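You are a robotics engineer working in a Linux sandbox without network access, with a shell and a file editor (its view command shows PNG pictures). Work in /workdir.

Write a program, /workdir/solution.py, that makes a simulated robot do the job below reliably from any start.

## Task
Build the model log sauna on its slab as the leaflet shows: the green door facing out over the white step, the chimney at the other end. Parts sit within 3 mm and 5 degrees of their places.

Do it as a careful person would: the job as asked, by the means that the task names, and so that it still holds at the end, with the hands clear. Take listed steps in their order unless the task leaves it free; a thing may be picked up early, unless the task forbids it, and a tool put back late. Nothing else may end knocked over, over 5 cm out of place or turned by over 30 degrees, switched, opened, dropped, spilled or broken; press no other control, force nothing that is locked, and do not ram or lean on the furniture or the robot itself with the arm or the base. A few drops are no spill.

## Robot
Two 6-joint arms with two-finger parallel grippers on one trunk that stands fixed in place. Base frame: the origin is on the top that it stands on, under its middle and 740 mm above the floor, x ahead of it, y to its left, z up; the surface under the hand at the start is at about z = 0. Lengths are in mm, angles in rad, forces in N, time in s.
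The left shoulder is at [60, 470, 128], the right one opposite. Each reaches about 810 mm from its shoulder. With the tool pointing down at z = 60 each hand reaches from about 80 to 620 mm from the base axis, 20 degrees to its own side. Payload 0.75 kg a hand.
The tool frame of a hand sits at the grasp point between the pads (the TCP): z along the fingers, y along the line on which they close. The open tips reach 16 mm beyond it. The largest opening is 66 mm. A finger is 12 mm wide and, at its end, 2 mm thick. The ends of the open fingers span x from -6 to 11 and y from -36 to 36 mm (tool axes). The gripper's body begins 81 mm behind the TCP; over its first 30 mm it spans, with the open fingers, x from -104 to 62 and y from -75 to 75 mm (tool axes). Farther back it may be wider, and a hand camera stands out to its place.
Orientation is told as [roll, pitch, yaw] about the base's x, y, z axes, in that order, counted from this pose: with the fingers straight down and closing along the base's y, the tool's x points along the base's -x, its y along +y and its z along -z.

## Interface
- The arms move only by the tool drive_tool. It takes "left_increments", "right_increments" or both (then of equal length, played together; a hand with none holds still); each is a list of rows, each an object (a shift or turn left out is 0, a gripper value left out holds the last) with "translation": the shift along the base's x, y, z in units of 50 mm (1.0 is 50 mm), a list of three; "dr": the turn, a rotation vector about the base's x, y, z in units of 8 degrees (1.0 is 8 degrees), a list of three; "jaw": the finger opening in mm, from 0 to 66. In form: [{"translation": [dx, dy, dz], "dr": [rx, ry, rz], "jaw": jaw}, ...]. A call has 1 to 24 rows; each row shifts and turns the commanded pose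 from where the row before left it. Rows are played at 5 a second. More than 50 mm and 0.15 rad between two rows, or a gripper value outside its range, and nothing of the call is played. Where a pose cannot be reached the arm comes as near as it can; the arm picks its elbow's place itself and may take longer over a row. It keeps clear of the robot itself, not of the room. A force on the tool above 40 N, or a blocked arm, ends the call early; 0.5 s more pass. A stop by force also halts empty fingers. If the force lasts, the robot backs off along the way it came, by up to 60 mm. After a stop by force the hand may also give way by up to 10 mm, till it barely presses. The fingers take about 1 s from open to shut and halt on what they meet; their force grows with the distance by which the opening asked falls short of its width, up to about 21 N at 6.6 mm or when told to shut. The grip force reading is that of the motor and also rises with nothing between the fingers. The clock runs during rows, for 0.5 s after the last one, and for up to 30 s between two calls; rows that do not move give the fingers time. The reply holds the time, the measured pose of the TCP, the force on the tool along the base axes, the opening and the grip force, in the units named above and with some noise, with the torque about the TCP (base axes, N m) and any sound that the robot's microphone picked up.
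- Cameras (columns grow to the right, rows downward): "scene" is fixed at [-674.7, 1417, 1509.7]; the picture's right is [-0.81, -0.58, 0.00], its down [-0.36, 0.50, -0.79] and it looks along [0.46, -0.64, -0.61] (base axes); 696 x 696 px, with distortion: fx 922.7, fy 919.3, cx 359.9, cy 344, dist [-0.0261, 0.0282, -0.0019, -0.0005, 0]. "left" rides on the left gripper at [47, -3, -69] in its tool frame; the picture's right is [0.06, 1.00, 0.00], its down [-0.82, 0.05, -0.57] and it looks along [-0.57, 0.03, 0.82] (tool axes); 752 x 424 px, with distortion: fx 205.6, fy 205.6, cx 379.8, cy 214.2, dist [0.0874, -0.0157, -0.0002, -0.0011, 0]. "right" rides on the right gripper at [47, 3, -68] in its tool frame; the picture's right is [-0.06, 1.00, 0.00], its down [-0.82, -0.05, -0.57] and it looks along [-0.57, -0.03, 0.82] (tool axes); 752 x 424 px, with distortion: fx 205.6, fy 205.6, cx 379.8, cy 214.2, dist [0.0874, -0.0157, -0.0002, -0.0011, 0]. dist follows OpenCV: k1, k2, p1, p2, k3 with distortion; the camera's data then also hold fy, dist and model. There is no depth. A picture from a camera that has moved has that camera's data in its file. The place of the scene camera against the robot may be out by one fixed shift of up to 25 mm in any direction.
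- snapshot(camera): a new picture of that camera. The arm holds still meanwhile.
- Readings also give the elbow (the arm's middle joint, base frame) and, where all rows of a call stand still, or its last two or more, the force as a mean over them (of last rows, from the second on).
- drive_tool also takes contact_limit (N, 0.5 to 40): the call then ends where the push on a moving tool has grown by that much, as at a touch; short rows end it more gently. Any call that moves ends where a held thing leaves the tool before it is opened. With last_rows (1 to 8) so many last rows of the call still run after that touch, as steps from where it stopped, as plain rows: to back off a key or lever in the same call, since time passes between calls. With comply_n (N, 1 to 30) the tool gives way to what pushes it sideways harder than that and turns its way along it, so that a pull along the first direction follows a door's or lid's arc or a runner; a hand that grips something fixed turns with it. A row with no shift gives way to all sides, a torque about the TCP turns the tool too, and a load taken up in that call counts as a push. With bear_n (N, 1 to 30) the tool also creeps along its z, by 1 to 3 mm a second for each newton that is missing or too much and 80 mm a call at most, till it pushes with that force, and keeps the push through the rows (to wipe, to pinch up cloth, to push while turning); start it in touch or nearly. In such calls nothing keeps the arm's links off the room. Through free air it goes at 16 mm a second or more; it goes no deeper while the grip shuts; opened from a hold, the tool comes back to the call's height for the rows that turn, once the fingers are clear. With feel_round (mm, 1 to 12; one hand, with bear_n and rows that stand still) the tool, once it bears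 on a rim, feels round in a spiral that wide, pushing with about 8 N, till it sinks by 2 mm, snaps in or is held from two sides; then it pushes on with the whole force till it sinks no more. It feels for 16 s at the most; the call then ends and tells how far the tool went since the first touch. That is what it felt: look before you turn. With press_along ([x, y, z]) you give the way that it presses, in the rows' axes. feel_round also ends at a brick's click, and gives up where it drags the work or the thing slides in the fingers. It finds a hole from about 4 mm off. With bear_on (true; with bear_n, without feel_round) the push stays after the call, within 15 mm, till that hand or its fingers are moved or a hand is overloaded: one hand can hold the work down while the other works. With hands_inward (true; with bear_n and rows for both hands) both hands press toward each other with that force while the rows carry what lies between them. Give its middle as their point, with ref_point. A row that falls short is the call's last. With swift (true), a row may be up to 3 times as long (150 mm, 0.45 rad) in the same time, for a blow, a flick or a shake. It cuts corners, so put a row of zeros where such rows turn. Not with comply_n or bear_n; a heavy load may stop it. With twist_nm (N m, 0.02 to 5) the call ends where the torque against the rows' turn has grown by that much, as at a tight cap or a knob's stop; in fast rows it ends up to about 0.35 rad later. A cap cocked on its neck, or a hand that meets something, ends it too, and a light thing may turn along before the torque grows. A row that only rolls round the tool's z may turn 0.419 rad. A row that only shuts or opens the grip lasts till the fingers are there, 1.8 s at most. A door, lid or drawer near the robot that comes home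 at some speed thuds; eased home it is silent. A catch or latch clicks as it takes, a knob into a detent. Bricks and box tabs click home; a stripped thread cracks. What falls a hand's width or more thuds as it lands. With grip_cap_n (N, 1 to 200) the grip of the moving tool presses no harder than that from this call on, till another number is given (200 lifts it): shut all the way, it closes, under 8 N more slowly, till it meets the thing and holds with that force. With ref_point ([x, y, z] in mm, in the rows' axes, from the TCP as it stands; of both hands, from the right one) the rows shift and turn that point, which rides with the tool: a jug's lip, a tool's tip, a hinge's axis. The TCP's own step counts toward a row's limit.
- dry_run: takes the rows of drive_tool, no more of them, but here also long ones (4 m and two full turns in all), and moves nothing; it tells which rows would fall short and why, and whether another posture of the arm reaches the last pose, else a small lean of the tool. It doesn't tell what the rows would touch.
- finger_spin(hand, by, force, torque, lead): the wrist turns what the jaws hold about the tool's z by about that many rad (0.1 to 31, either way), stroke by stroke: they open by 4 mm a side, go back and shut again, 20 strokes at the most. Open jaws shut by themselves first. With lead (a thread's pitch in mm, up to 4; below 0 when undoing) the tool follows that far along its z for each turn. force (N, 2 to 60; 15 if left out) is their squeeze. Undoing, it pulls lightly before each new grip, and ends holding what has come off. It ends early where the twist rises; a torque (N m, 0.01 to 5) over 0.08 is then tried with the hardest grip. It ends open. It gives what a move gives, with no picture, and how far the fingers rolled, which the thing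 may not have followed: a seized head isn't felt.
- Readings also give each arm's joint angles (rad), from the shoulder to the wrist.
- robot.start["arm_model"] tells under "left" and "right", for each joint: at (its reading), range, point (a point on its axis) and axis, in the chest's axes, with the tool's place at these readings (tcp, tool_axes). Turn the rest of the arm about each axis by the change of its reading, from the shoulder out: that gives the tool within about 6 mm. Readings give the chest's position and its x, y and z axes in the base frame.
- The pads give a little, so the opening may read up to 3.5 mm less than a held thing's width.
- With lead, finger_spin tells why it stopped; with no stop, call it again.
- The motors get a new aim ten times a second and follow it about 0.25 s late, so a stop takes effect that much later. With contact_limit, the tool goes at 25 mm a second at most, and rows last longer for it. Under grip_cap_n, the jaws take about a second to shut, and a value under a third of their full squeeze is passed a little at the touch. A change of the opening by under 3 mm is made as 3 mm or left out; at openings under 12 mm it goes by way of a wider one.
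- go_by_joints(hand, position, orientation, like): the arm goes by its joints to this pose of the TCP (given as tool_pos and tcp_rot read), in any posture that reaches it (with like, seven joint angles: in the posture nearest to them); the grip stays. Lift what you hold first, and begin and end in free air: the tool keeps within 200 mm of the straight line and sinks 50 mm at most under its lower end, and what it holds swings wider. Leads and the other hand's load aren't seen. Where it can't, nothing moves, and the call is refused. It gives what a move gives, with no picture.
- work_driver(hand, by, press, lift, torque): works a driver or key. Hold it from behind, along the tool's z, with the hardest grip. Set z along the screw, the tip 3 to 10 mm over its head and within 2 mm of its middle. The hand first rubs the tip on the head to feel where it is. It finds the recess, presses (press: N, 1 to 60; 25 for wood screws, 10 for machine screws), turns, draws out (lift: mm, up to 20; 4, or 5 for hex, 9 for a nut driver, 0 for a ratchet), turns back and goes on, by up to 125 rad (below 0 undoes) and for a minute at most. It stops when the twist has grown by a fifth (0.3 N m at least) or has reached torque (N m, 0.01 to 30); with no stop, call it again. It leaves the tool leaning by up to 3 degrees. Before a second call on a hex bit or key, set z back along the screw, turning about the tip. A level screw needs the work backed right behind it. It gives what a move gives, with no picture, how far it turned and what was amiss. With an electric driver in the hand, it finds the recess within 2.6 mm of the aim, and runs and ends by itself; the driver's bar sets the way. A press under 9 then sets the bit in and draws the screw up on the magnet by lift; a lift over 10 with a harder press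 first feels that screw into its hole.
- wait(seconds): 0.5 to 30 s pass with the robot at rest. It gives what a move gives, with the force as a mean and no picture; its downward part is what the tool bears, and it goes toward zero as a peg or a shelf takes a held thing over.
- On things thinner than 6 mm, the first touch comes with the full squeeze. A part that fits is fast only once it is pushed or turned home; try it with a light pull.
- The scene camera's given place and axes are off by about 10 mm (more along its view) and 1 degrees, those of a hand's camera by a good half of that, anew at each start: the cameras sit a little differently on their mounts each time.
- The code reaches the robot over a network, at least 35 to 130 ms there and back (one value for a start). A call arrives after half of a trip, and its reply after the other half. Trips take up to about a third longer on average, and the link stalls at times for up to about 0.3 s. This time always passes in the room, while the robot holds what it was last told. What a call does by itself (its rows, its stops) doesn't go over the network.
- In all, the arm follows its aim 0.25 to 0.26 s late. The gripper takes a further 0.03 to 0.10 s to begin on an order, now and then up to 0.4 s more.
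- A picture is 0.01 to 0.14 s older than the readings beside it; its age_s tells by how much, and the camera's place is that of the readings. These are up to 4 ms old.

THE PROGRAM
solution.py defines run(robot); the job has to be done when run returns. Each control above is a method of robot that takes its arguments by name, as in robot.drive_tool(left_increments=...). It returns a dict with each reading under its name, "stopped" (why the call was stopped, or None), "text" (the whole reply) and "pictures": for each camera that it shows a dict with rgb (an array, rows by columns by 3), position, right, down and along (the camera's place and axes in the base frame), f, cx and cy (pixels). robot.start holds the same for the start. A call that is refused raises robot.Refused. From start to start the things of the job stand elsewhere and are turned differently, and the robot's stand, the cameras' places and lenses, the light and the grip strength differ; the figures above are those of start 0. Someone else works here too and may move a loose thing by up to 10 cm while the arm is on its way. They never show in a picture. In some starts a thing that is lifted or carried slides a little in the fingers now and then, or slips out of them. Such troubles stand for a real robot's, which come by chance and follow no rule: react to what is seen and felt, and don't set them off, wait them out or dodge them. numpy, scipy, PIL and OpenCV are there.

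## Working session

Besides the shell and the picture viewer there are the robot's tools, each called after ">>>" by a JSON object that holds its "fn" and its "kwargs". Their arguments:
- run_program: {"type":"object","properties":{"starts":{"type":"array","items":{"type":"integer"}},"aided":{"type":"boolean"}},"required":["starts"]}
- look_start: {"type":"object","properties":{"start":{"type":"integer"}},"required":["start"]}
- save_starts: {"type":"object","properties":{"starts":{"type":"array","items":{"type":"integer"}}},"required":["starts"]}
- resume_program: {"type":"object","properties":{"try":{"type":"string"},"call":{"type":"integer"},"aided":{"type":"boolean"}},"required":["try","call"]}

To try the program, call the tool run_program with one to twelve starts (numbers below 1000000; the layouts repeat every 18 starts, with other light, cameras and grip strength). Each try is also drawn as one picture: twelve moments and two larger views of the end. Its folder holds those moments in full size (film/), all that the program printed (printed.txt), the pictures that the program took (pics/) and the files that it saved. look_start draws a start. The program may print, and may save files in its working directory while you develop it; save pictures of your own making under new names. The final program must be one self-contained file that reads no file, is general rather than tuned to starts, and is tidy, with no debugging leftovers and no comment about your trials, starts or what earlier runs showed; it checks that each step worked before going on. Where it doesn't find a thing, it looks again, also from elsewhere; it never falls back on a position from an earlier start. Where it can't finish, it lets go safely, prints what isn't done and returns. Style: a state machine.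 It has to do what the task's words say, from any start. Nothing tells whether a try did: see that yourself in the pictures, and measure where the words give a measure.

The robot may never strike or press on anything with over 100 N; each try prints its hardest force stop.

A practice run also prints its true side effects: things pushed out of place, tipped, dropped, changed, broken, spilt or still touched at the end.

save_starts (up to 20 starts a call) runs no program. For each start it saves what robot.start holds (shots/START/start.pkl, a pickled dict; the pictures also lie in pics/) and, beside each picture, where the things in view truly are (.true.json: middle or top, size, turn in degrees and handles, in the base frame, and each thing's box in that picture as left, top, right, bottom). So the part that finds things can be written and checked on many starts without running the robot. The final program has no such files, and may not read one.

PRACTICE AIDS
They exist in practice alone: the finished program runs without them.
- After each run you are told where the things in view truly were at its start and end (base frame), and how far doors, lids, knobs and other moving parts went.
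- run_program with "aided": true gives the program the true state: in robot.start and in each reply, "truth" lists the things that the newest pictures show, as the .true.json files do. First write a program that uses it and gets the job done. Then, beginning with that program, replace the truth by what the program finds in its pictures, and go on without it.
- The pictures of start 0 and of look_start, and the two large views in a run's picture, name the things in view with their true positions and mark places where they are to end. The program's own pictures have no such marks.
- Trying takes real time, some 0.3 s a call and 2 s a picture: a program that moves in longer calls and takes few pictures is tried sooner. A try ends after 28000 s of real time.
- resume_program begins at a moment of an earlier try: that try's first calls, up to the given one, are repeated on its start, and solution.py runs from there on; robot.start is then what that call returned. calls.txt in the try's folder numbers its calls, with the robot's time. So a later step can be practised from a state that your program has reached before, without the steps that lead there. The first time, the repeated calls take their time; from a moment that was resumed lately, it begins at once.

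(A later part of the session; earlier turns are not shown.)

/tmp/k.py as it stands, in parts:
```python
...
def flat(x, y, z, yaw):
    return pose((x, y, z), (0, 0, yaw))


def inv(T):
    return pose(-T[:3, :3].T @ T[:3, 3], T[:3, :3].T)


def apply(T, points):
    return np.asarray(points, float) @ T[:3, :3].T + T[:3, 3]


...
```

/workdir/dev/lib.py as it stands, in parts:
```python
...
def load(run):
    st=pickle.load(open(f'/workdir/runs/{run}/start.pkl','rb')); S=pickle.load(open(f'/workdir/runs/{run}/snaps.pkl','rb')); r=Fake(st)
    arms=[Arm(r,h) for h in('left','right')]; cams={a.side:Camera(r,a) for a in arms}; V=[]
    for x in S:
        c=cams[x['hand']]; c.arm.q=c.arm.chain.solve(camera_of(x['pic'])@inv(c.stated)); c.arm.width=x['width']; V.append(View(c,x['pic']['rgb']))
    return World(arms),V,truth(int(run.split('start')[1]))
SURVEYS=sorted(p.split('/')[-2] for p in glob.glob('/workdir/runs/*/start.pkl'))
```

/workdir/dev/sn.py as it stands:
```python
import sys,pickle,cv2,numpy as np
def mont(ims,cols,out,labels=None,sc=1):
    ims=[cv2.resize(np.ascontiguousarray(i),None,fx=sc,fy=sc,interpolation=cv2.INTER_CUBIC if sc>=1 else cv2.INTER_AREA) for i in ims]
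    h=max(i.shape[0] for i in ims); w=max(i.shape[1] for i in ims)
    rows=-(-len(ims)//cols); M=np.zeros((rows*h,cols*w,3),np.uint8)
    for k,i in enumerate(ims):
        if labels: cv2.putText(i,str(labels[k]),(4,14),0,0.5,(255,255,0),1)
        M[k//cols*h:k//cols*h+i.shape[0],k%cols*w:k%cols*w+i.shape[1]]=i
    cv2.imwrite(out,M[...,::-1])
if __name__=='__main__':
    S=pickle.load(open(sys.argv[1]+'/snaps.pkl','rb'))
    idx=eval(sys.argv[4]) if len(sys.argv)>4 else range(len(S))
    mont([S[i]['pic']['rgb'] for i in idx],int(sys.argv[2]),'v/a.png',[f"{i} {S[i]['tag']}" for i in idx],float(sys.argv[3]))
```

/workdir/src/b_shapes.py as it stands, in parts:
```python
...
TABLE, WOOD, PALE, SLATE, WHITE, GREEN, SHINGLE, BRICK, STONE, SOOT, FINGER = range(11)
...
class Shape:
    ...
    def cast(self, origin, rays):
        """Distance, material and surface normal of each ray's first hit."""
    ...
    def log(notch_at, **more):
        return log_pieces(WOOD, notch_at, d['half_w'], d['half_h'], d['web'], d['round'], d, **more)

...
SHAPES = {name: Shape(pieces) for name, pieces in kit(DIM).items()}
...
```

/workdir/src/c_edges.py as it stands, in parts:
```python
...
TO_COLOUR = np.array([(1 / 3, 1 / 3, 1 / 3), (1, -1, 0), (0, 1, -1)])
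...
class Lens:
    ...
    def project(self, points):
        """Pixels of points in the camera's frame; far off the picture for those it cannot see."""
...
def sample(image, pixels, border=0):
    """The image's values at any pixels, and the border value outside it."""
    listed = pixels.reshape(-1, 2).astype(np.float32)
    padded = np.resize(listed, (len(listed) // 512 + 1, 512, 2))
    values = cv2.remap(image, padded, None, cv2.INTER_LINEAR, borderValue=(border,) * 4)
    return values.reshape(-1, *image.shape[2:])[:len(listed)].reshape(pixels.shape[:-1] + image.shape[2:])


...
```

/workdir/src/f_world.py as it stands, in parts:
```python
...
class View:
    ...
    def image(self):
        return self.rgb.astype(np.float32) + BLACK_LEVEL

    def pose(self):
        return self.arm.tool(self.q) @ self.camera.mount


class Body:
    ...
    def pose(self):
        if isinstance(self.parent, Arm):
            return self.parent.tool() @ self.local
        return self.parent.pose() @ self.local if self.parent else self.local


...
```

View /workdir/v/a.png

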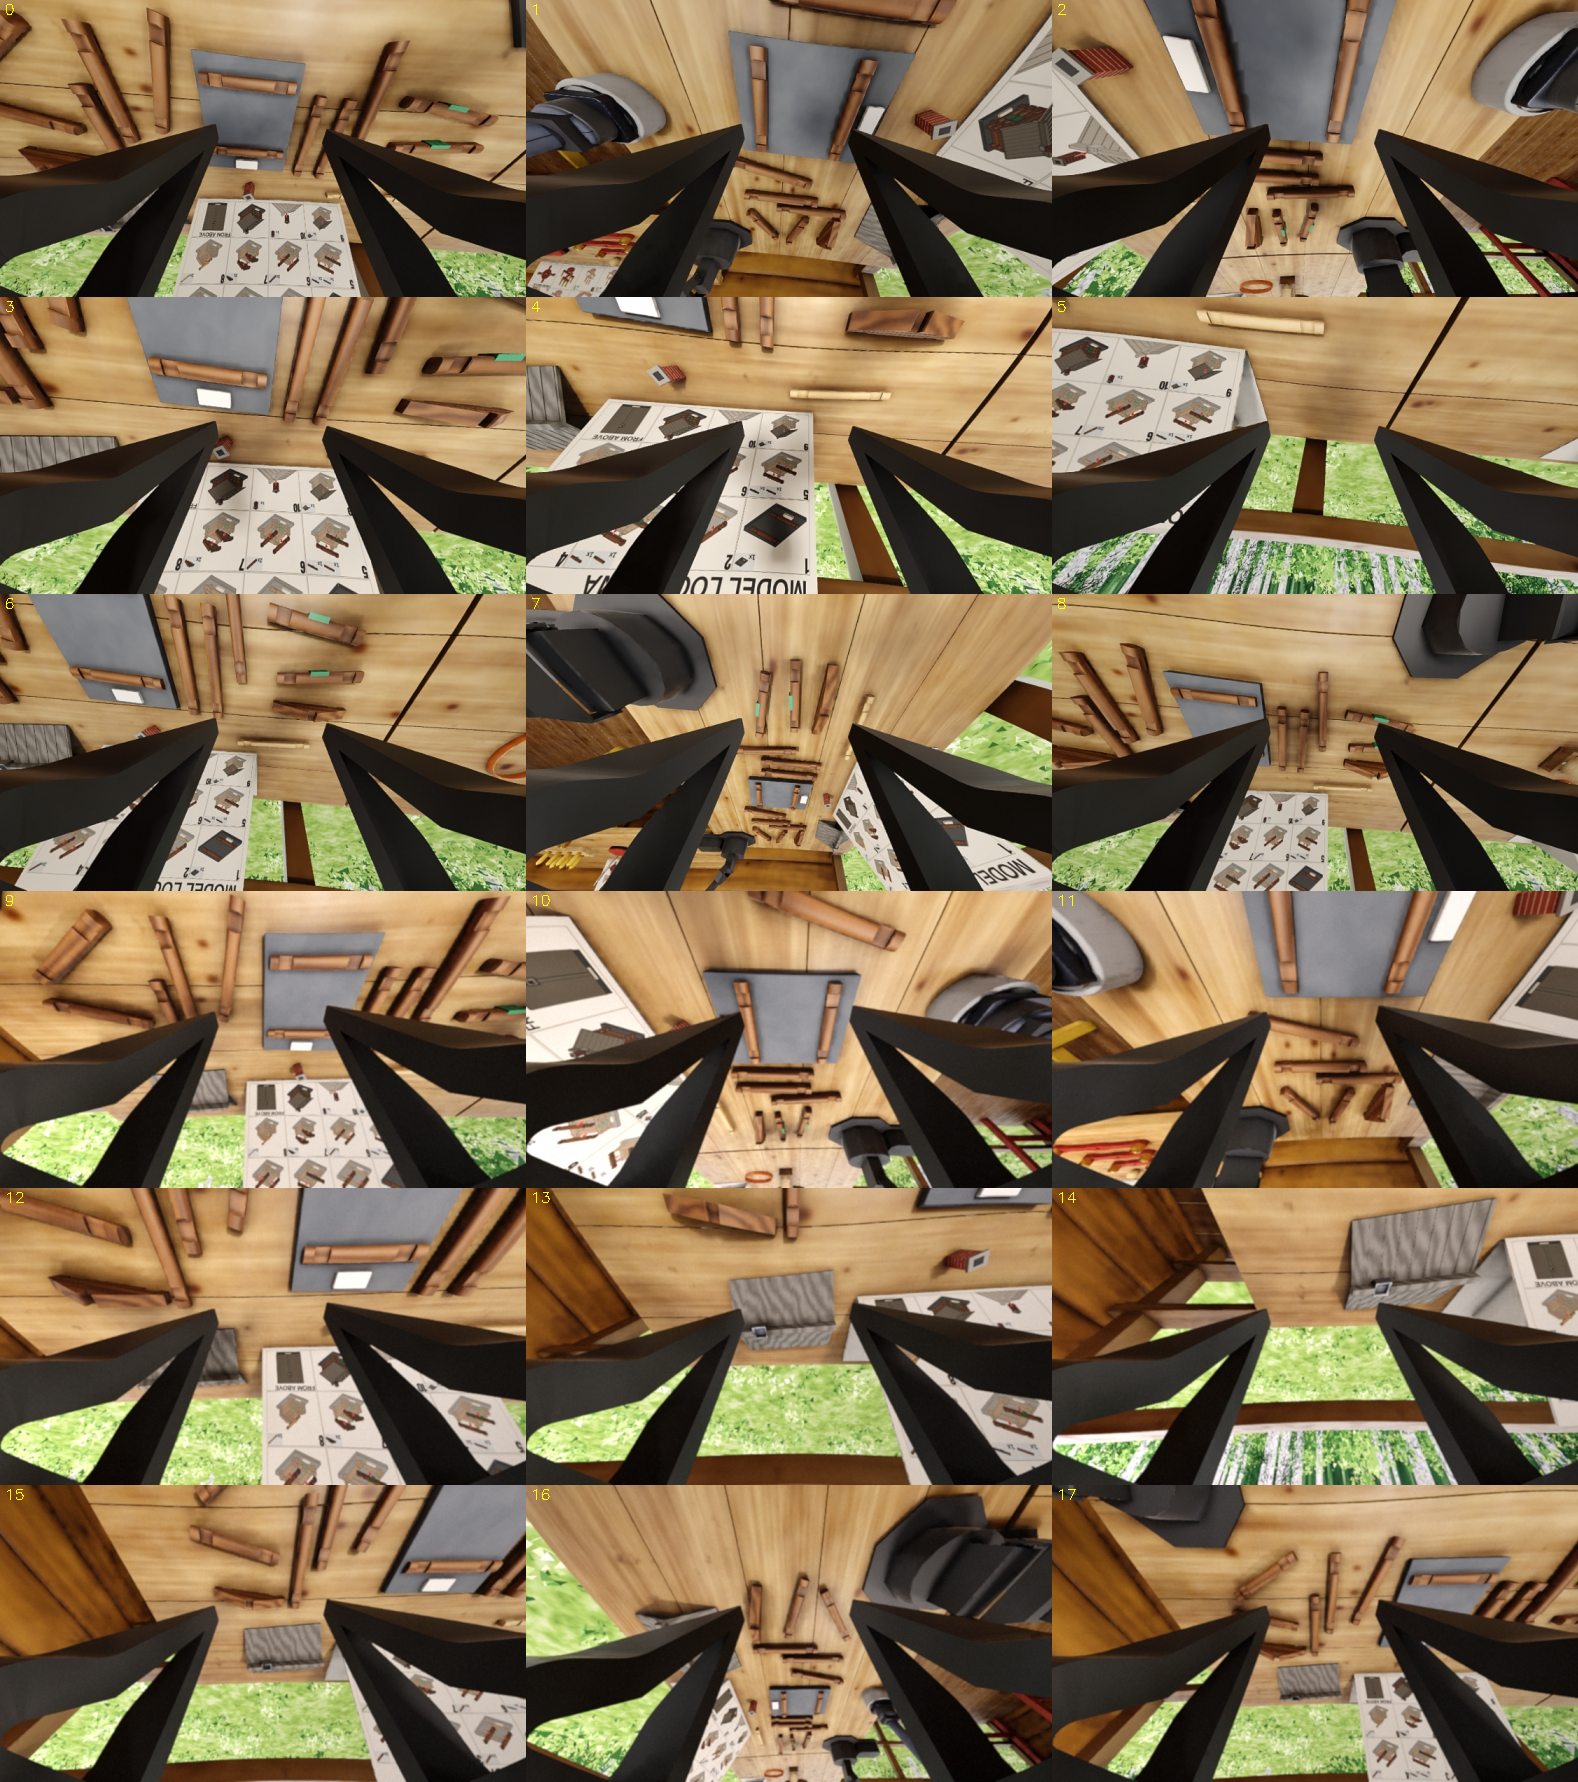

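View /workdir/v/b.png

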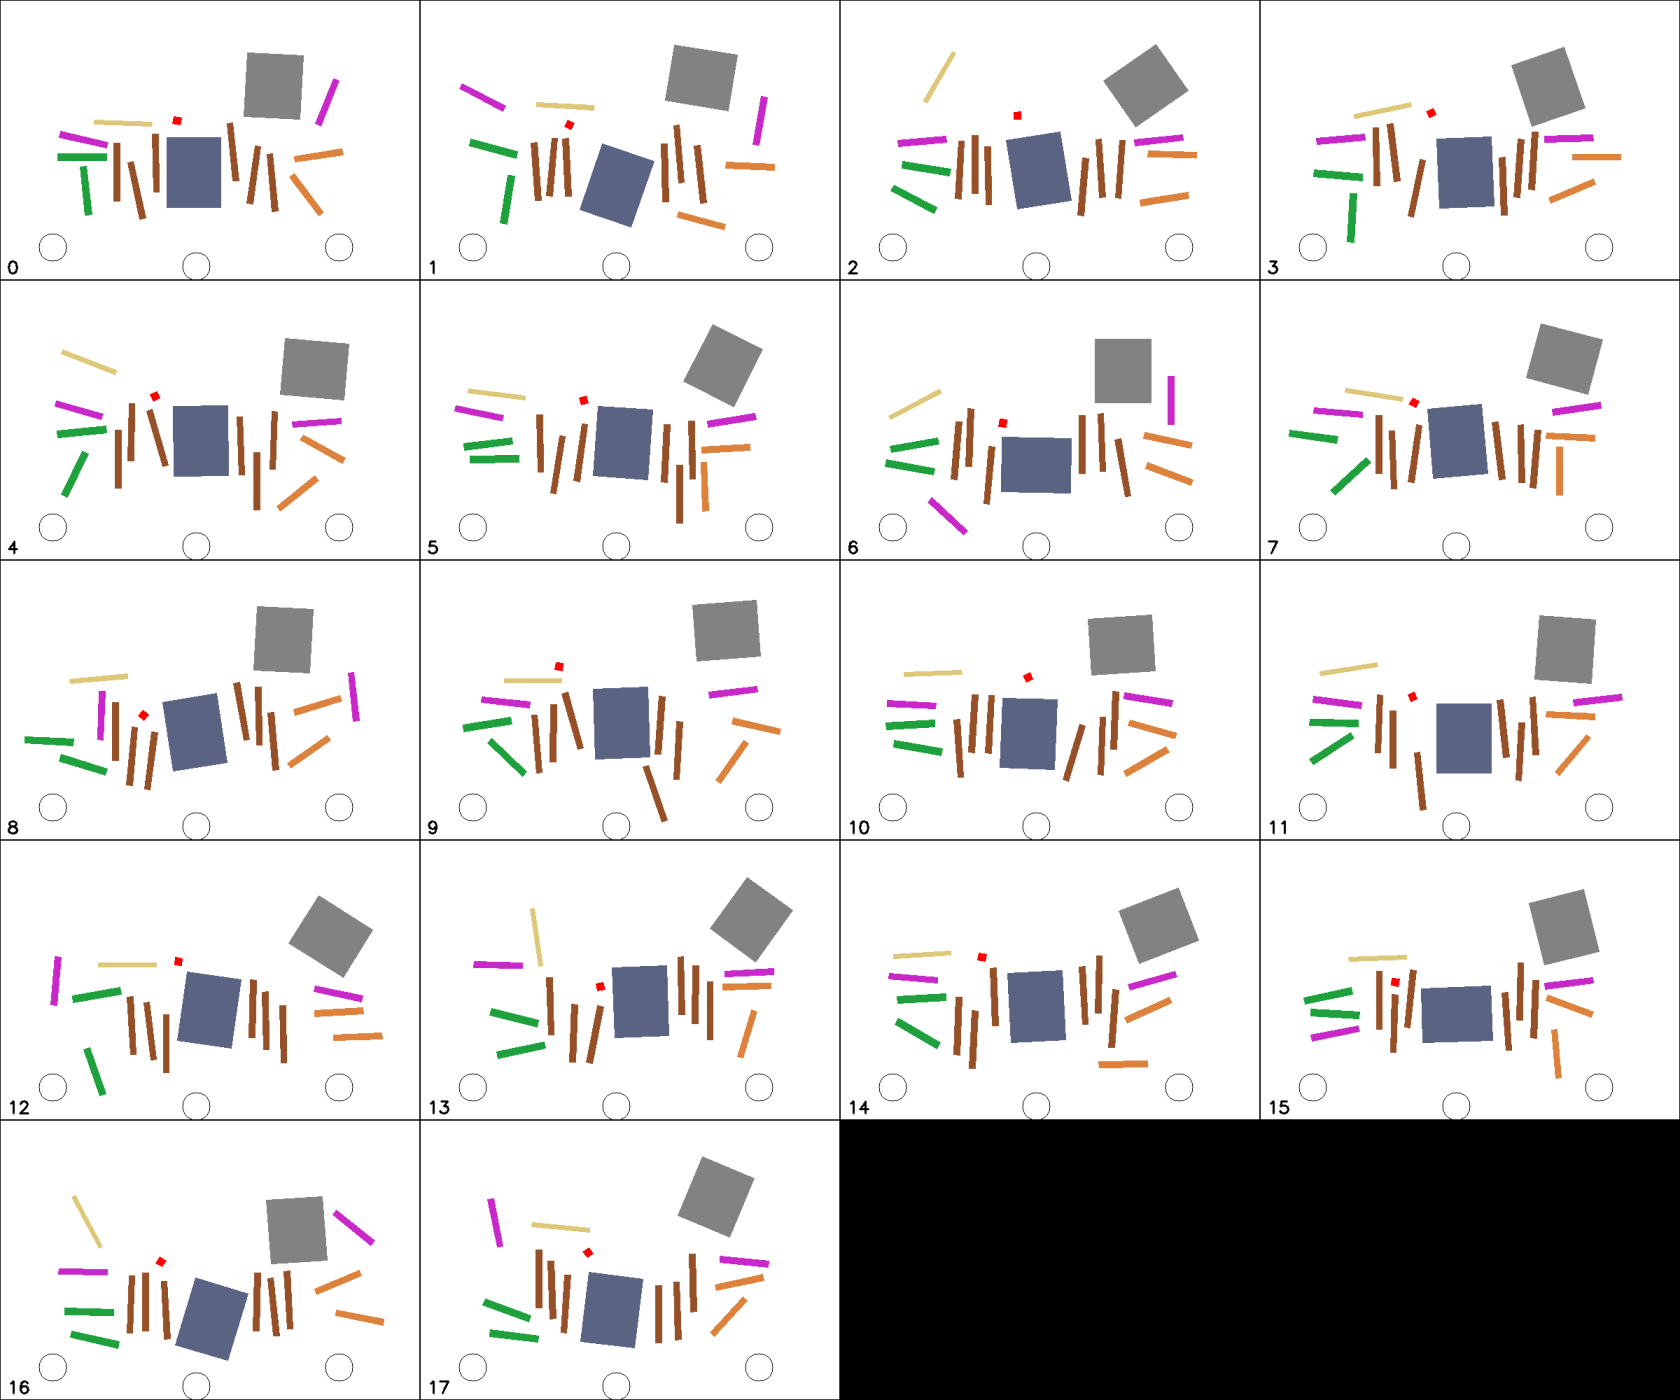

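```bash
cd /workdir; export OMP_NUM_THREADS=1 OPENBLAS_NUM_THREADS=1; cat >> dev/lib.py <<'E'
def load_cal(run):
    W,V,B=load(run)
    for a,e in zip(W.arms,pickle.load(open(f'/workdir/runs/{run}/errors.pkl','rb'))): a.errors=np.r_[e[:-6],np.zeros(6)]
    return W,V,B
E
cat > dev/col1.py <<'E'
exec(open('dev/lib.py').read())
D=[]
for ri,run in enumerate(SURVEYS):
    W,V,B=load_cal(run)
    for vi,v in enumerate(V):
        eye=v.pose(); rays=v.lens.rays; sh=rays.shape[:2]
        d,m,n,i=cast([(SHAPES[k],inv(eye)@T) for k,T in B],rays.reshape(-1,3)); m=m.reshape(sh)
        w=rays@eye[:3,:3].T; t=-eye[2,3]/np.minimum(w[...,2],-1e-3); g=eye[:3,3]+w*t[...,None]
        on=(g[...,0]>0)&(g[...,0]<np.where(abs(g[...,1])<280,500,720))&(abs(g[...,1])<600)&(np.hypot(g[...,0]-60,abs(g[...,1])-470)>130)&(np.hypot(g[...,0],g[...,1])>110)
        clear=cv2.resize(v.clear,sh[::-1],interpolation=cv2.INTER_AREA)>.99
        c=np.log(cv2.resize(v.image(),sh[::-1],interpolation=cv2.INTER_AREA))@TO_COLOUR.T
        ref=np.median(c[on&clear],0)
        pure=(cv2.erode(m.astype(np.uint8),np.ones((2,2)))==cv2.dilate(m.astype(np.uint8),np.ones((2,2))))
        ok=clear&pure&((m>0)|on)
        D.append(np.c_[np.full(ok.sum(),ri),np.full(ok.sum(),vi),m[ok],c[ok],c[ok]-ref])
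    print(run,'ref',np.array([np.median(d[d[:,2]==0][:,3:6],0) for d in D[-18::5]]).ravel())
D=np.vstack(D); np.save('dev/col.npy',D)
names='TABLE WOOD PALE SLATE WHITE GREEN SHINGLE BRICK STONE SOOT'.split()
for m in range(10):
    for r in range(4):
        x=D[(D[:,2]==m)&(D[:,0]==r)][:,6:]
        if len(x): print(names[m],r,len(x),np.percentile(x,[10,50,90],axis=0).T.ravel())
im=np.zeros((2,600,600,3),np.uint8); cols=[(200,200,100),(200,90,30),(255,255,255),(60,90,255),(255,255,0),(0,255,0),(140,140,140),(255,0,0),(0,255,255),(255,0,255)]
for m in range(10):
    x=D[D[:,2]==m][:,6:]; x=x[np.random.permutation(len(x))[:6000]]
    im[0][(300-x[:,2]*400).clip(0,599).astype(int),(300+x[:,1]*400).clip(0,599).astype(int)]=cols[m]
    im[1][(300-x[:,0]*200).clip(0,599).astype(int),(300+(x[:,1]-.55*x[:,2])*400).clip(0,599).astype(int)]=cols[m]
mont(list(im),2,'v/a.png')
E
python3 dev/col1.py
```

```text
008_start31 ref [5.07 0.16 0.3  5.02 0.18 0.28 5.13 0.13 0.26 4.94 0.17 0.32]
009_start24 ref [5.06 0.18 0.33 5.06 0.19 0.34 5.13 0.13 0.27 5.09 0.15 0.32]
010_start20 ref [5.07 0.16 0.33 5.17 0.16 0.29 5.09 0.17 0.29 5.02 0.19 0.34]
010_start28 ref [5.02 0.19 0.38 5.02 0.2  0.36 5.2  0.2  0.32 5.05 0.22 0.36]
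TABLE 0 83618 [-0.21  0.08  0.24 -0.04 -0.    0.06 -0.05  0.01  0.1 ]
TABLE 1 86201 [-0.18  0.05  0.21 -0.04 -0.    0.06 -0.08  0.01  0.1 ]
TABLE 2 83459 [-0.18  0.07  0.21 -0.04 -0.    0.06 -0.06  0.01  0.1 ]
TABLE 3 83515 [-0.2   0.06  0.22 -0.05 -0.    0.06 -0.08  0.01  0.11]
WOOD 0 14231 [-1.02 -0.28 -0.02  0.07  0.15  0.28 -0.08  0.02  0.11]
WOOD 1 13634 [-1.02 -0.28  0.01  0.05  0.14  0.33 -0.09  0.04  0.2 ]
WOOD 2 14523 [-1.01 -0.28 -0.04  0.07  0.15  0.31 -0.06  0.03  0.15]
WOOD 3 14772 [-1.09 -0.3  -0.02  0.07  0.16  0.33 -0.07  0.03  0.16]
PALE 0 280 [-0.29  0.22  0.4  -0.1  -0.05  0.08 -0.11 -0.04  0.16]
PALE 1 361 [-0.05  0.24  0.34 -0.08 -0.05  0.02 -0.14 -0.09  0.04]
PALE 2 129 [-0.05  0.18  0.42 -0.16 -0.05 -0.   -0.28 -0.06  0.02]
PALE 3 318 [ 0.02  0.24  0.35 -0.1  -0.07 -0.01 -0.15 -0.08  0.01]
SLATE 0 14254 [-0.38 -0.08  0.02 -0.25 -0.23 -0.19 -0.4  -0.36 -0.32]
SLATE 1 14075 [-0.31 -0.03  0.04 -0.21 -0.18 -0.16 -0.36 -0.33 -0.28]
SLATE 2 15573 [-0.25 -0.04  0.04 -0.22 -0.19 -0.16 -0.37 -0.33 -0.29]
SLATE 3 15216 [-0.31 -0.03  0.05 -0.22 -0.19 -0.16 -0.39 -0.36 -0.3 ]
WHITE 0 306 [ 0.43  0.55  0.64 -0.17 -0.16 -0.12 -0.31 -0.29 -0.22]
WHITE 1 371 [ 0.31  0.46  0.52 -0.16 -0.14 -0.12 -0.31 -0.29 -0.23]
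WHITE 2 488 [ 0.43  0.55  0.59 -0.17 -0.14 -0.12 -0.33 -0.26 -0.23]
WHITE 3 664 [ 0.39  0.53  0.57 -0.2  -0.18 -0.13 -0.35 -0.3  -0.23]
GREEN 0 43 [-0.43 -0.18 -0.01 -0.83 -0.71 -0.5  -0.09 -0.05 -0.  ]
GREEN 1 67 [-0.67 -0.09  0.04 -0.83 -0.66 -0.4  -0.08 -0.05  0.19]
GREEN 2 68 [-0.38 -0.04  0.01 -0.76 -0.65 -0.48 -0.09 -0.04 -0.02]
GREEN 3 63 [-0.65 -0.04  0.07 -0.78 -0.67 -0.48 -0.11 -0.07  0.12]
SHINGLE 0 2993 [-0.48 -0.1   0.08 -0.18 -0.15 -0.13 -0.31 -0.27 -0.23]
SHINGLE 1 4388 [-0.39 -0.09  0.1  -0.14 -0.13 -0.11 -0.28 -0.27 -0.23]
SHINGLE 2 3418 [-0.41 -0.09  0.04 -0.14 -0.13 -0.1  -0.27 -0.25 -0.22]
SHINGLE 3 4159 [-0.42 -0.11  0.03 -0.15 -0.13 -0.1  -0.3  -0.27 -0.24]
BRICK 0 173 [-1.02 -0.7  -0.39  0.3   0.4   0.49 -0.2  -0.09 -0.04]
BRICK 1 194 [-1.2  -0.89 -0.34  0.27  0.49  0.73 -0.09  0.02  0.09]
BRICK 2 210 [-0.85 -0.56 -0.37  0.31  0.41  0.54 -0.09 -0.05  0.02]
BRICK 3 370 [-1.03 -0.75 -0.48  0.35  0.51  0.76 -0.08 -0.01  0.09]
STONE 0 116 [-1.15  0.08  0.27 -0.22 -0.16 -0.1  -0.33 -0.27 -0.2 ]
STONE 1 101 [-0.15  0.15  0.23 -0.17 -0.13 -0.09 -0.31 -0.25 -0.19]
STONE 2 89 [-0.5   0.1   0.22 -0.15 -0.13 -0.09 -0.29 -0.25 -0.2 ]
STONE 3 147 [-0.32  0.13  0.22 -0.18 -0.11 -0.08 -0.34 -0.25 -0.19]
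SOOT 0 24 [-0.78 -0.6  -0.35 -0.21 -0.19 -0.18 -0.36 -0.33 -0.3 ]
SOOT 1 30 [-0.67 -0.41 -0.14 -0.17 -0.15 -0.13 -0.33 -0.3  -0.24]
SOOT 2 11 [-0.72 -0.6  -0.54 -0.16 -0.15 -0.12 -0.31 -0.27 -0.24]
SOOT 3 25 [-0.65 -0.61 -0.3  -0.14 -0.11 -0.1  -0.31 -0.23 -0.23]
```

View /workdir/v/a.png

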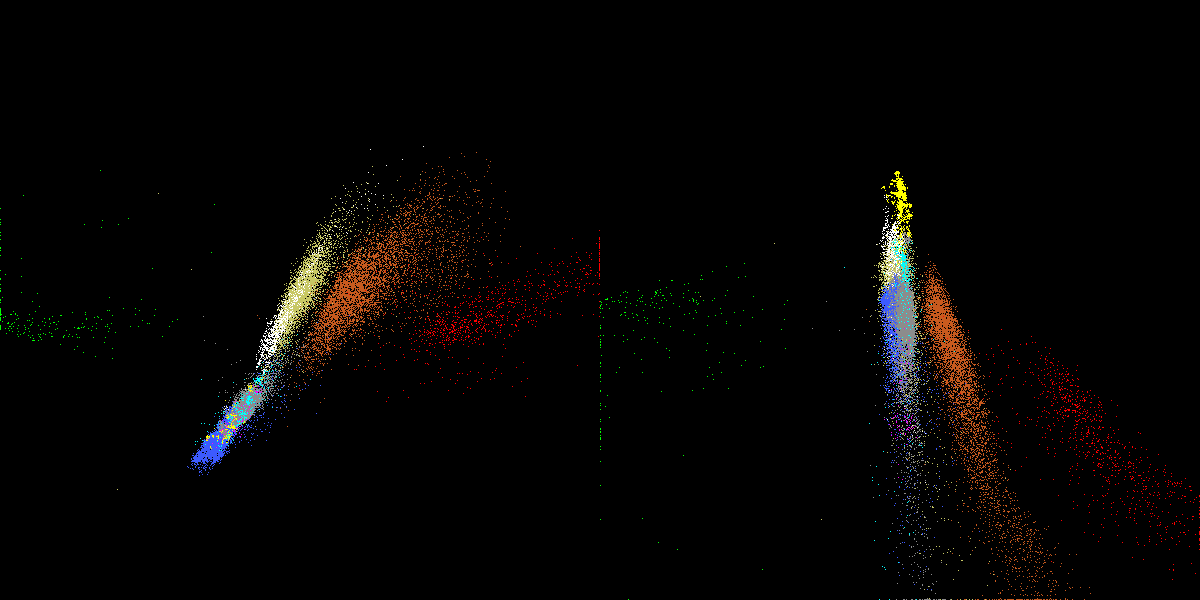

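```bash
cd /workdir; export OMP_NUM_THREADS=1 OPENBLAS_NUM_THREADS=1; cat > dev/lf1.py <<'E'
exec(open('dev/lib.py').read())
ims=[]
xs=np.arange(900,-50,-2.5); ys=np.arange(800,-800,-2.5); X,Y=np.meshgrid(xs,ys,indexing='ij')
for run in SURVEYS:
    W,V,B=load_cal(run); acc=0; ws=1e-9
    for v in V:
        P=np.dstack([X,Y,0*X+2]); eye=v.pose(); c=apply(inv(eye),P); px=v.lens.project(c)
        w=sample(v.clear,px)*((eye[2,3])/np.linalg.norm(c,axis=-1))**8
        acc=acc+sample(v.rgb.astype(np.float32),px)*w[...,None]; ws=ws+w
    im=(acc/ws[...,None]).astype(np.uint8)
    for x in range(0,900,100): cv2.putText(im,str(x),(0,int((900-x)/2.5)),0,.4,(0,0,255)); im[int((900-x)/2.5)-1,::4]=255
    for y in range(-700,800,100): im[::4,int((800-y)/2.5)]=255
    ims.append(im)
mont(ims,2,'v/a.png',SURVEYS,1.3)
E
python3 dev/lf1.py
```

```text
(no output)
```

View /workdir/v/a.png

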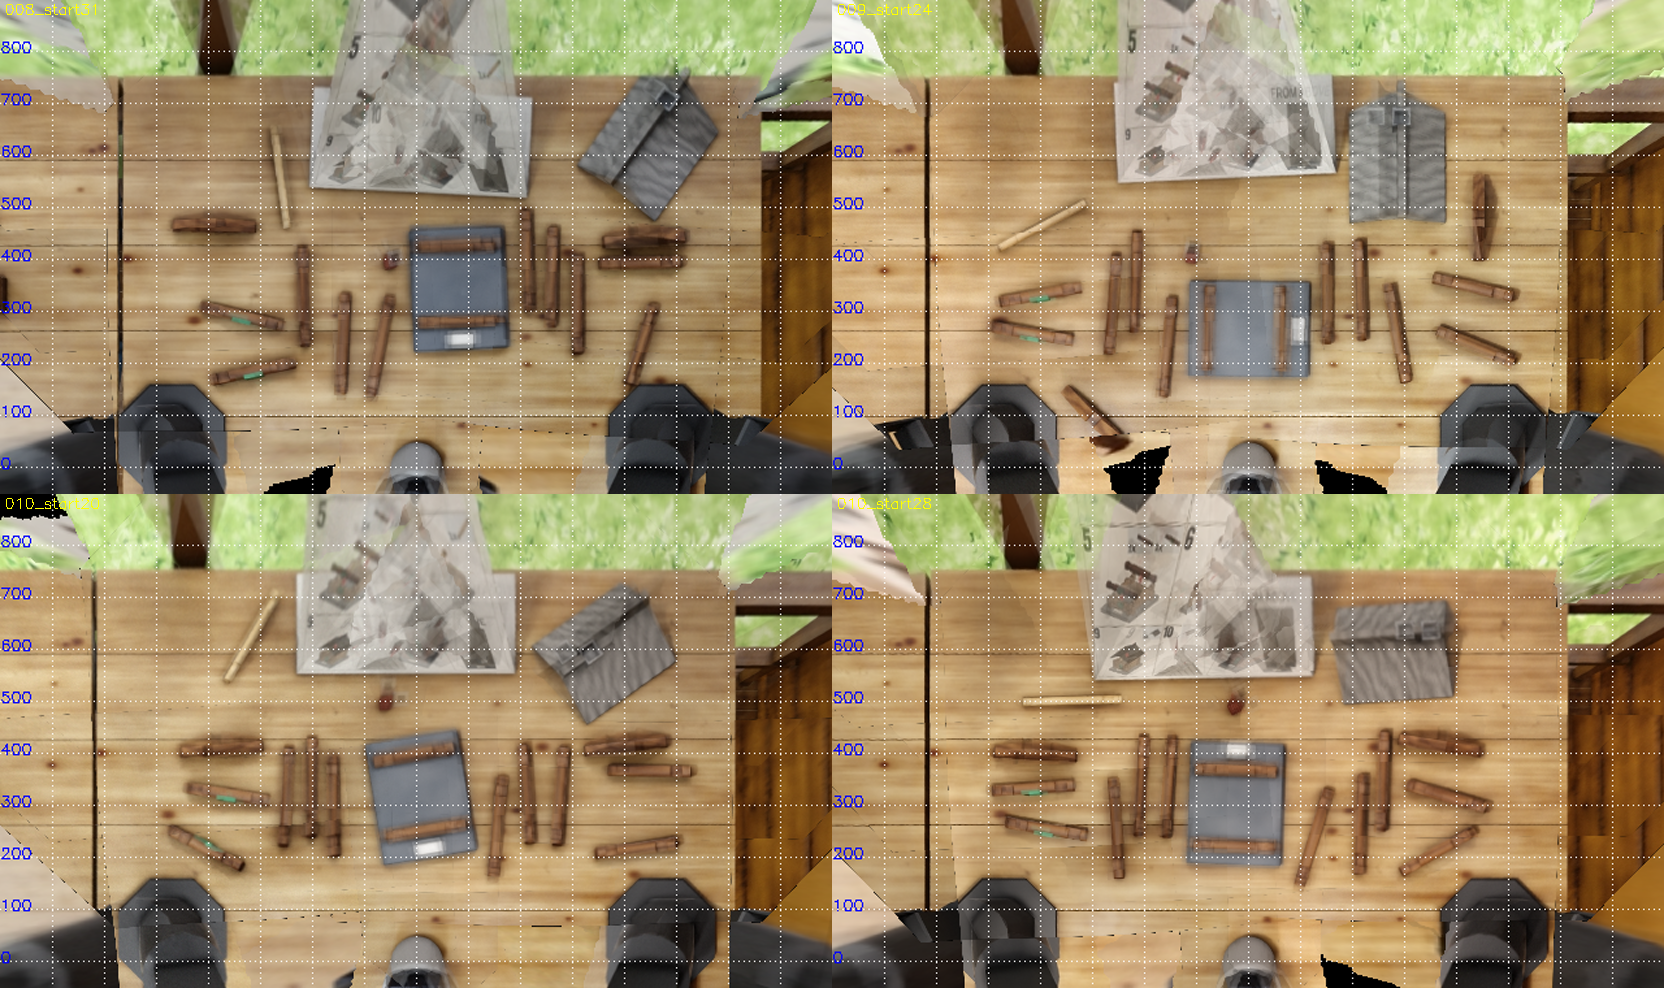

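View /workdir/v/scenes0.png

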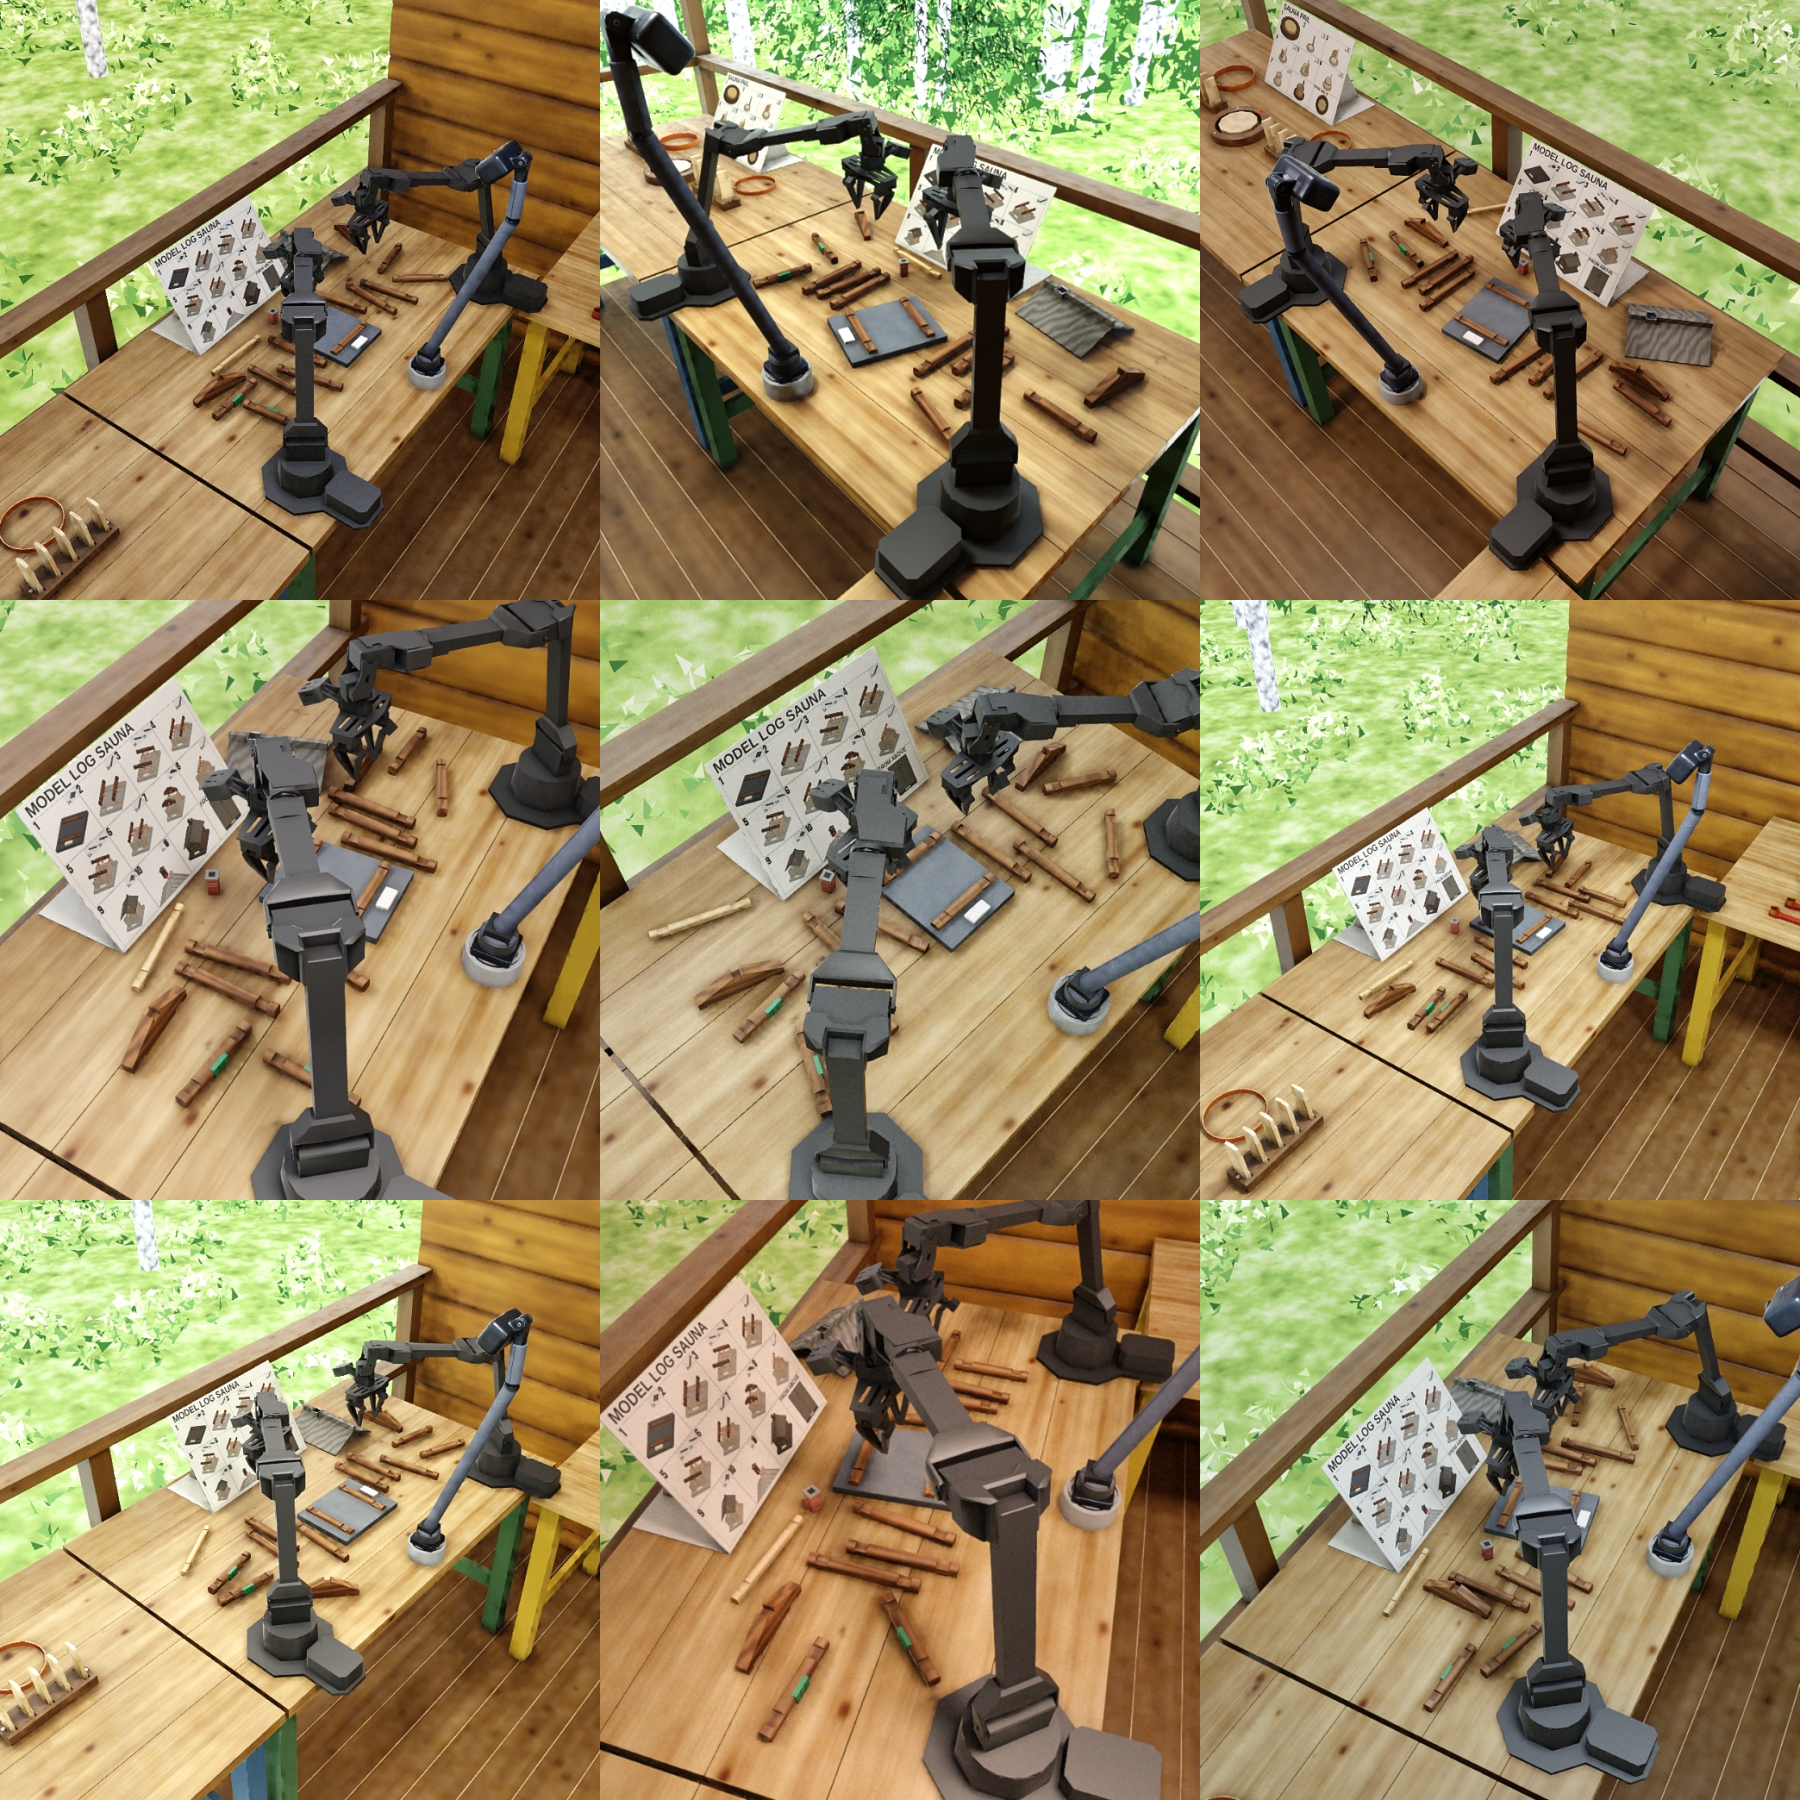

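```bash
cd /workdir; export OMP_NUM_THREADS=1 OPENBLAS_NUM_THREADS=1; cat > dev/lf2.py <<'E'
exec(open('dev/lib.py').read())
G={'008_start31':(527,-7,-2.8),'009_start24':(555,47,2.4),'010_start20':(551,20,0),'010_start28':(543,88,1.3)}
run='010_start28'
W,V,B=load_cal(run); ims=[]
x,y,a=G[run]; T=flat(x,y,0,np.radians(a))
for v in [V[i] for i in(0,5,6,7,8,16)]:
    im=v.rgb.copy()
    for lean,top,c in((148,257,(255,0,0)),(100,280,(0,0,255)),(190,270,(255,0,255))):
        P=np.array([(0,-210,0),(0,210,0),(lean,210,top),(lean,-210,top),(0,-210,0)]); L=np.vstack([np.linspace(p,q,60) for p,q in zip(P,P[1:])])
        for p in v.lens.project(apply(inv(v.pose())@T,L)): cv2.circle(im,(int(p[0]),int(p[1])),1,c,-1)
    ims.append(im)
mont(ims,2,'v/a.png')
E
python3 dev/lf2.py
```

```text
(no output)
```

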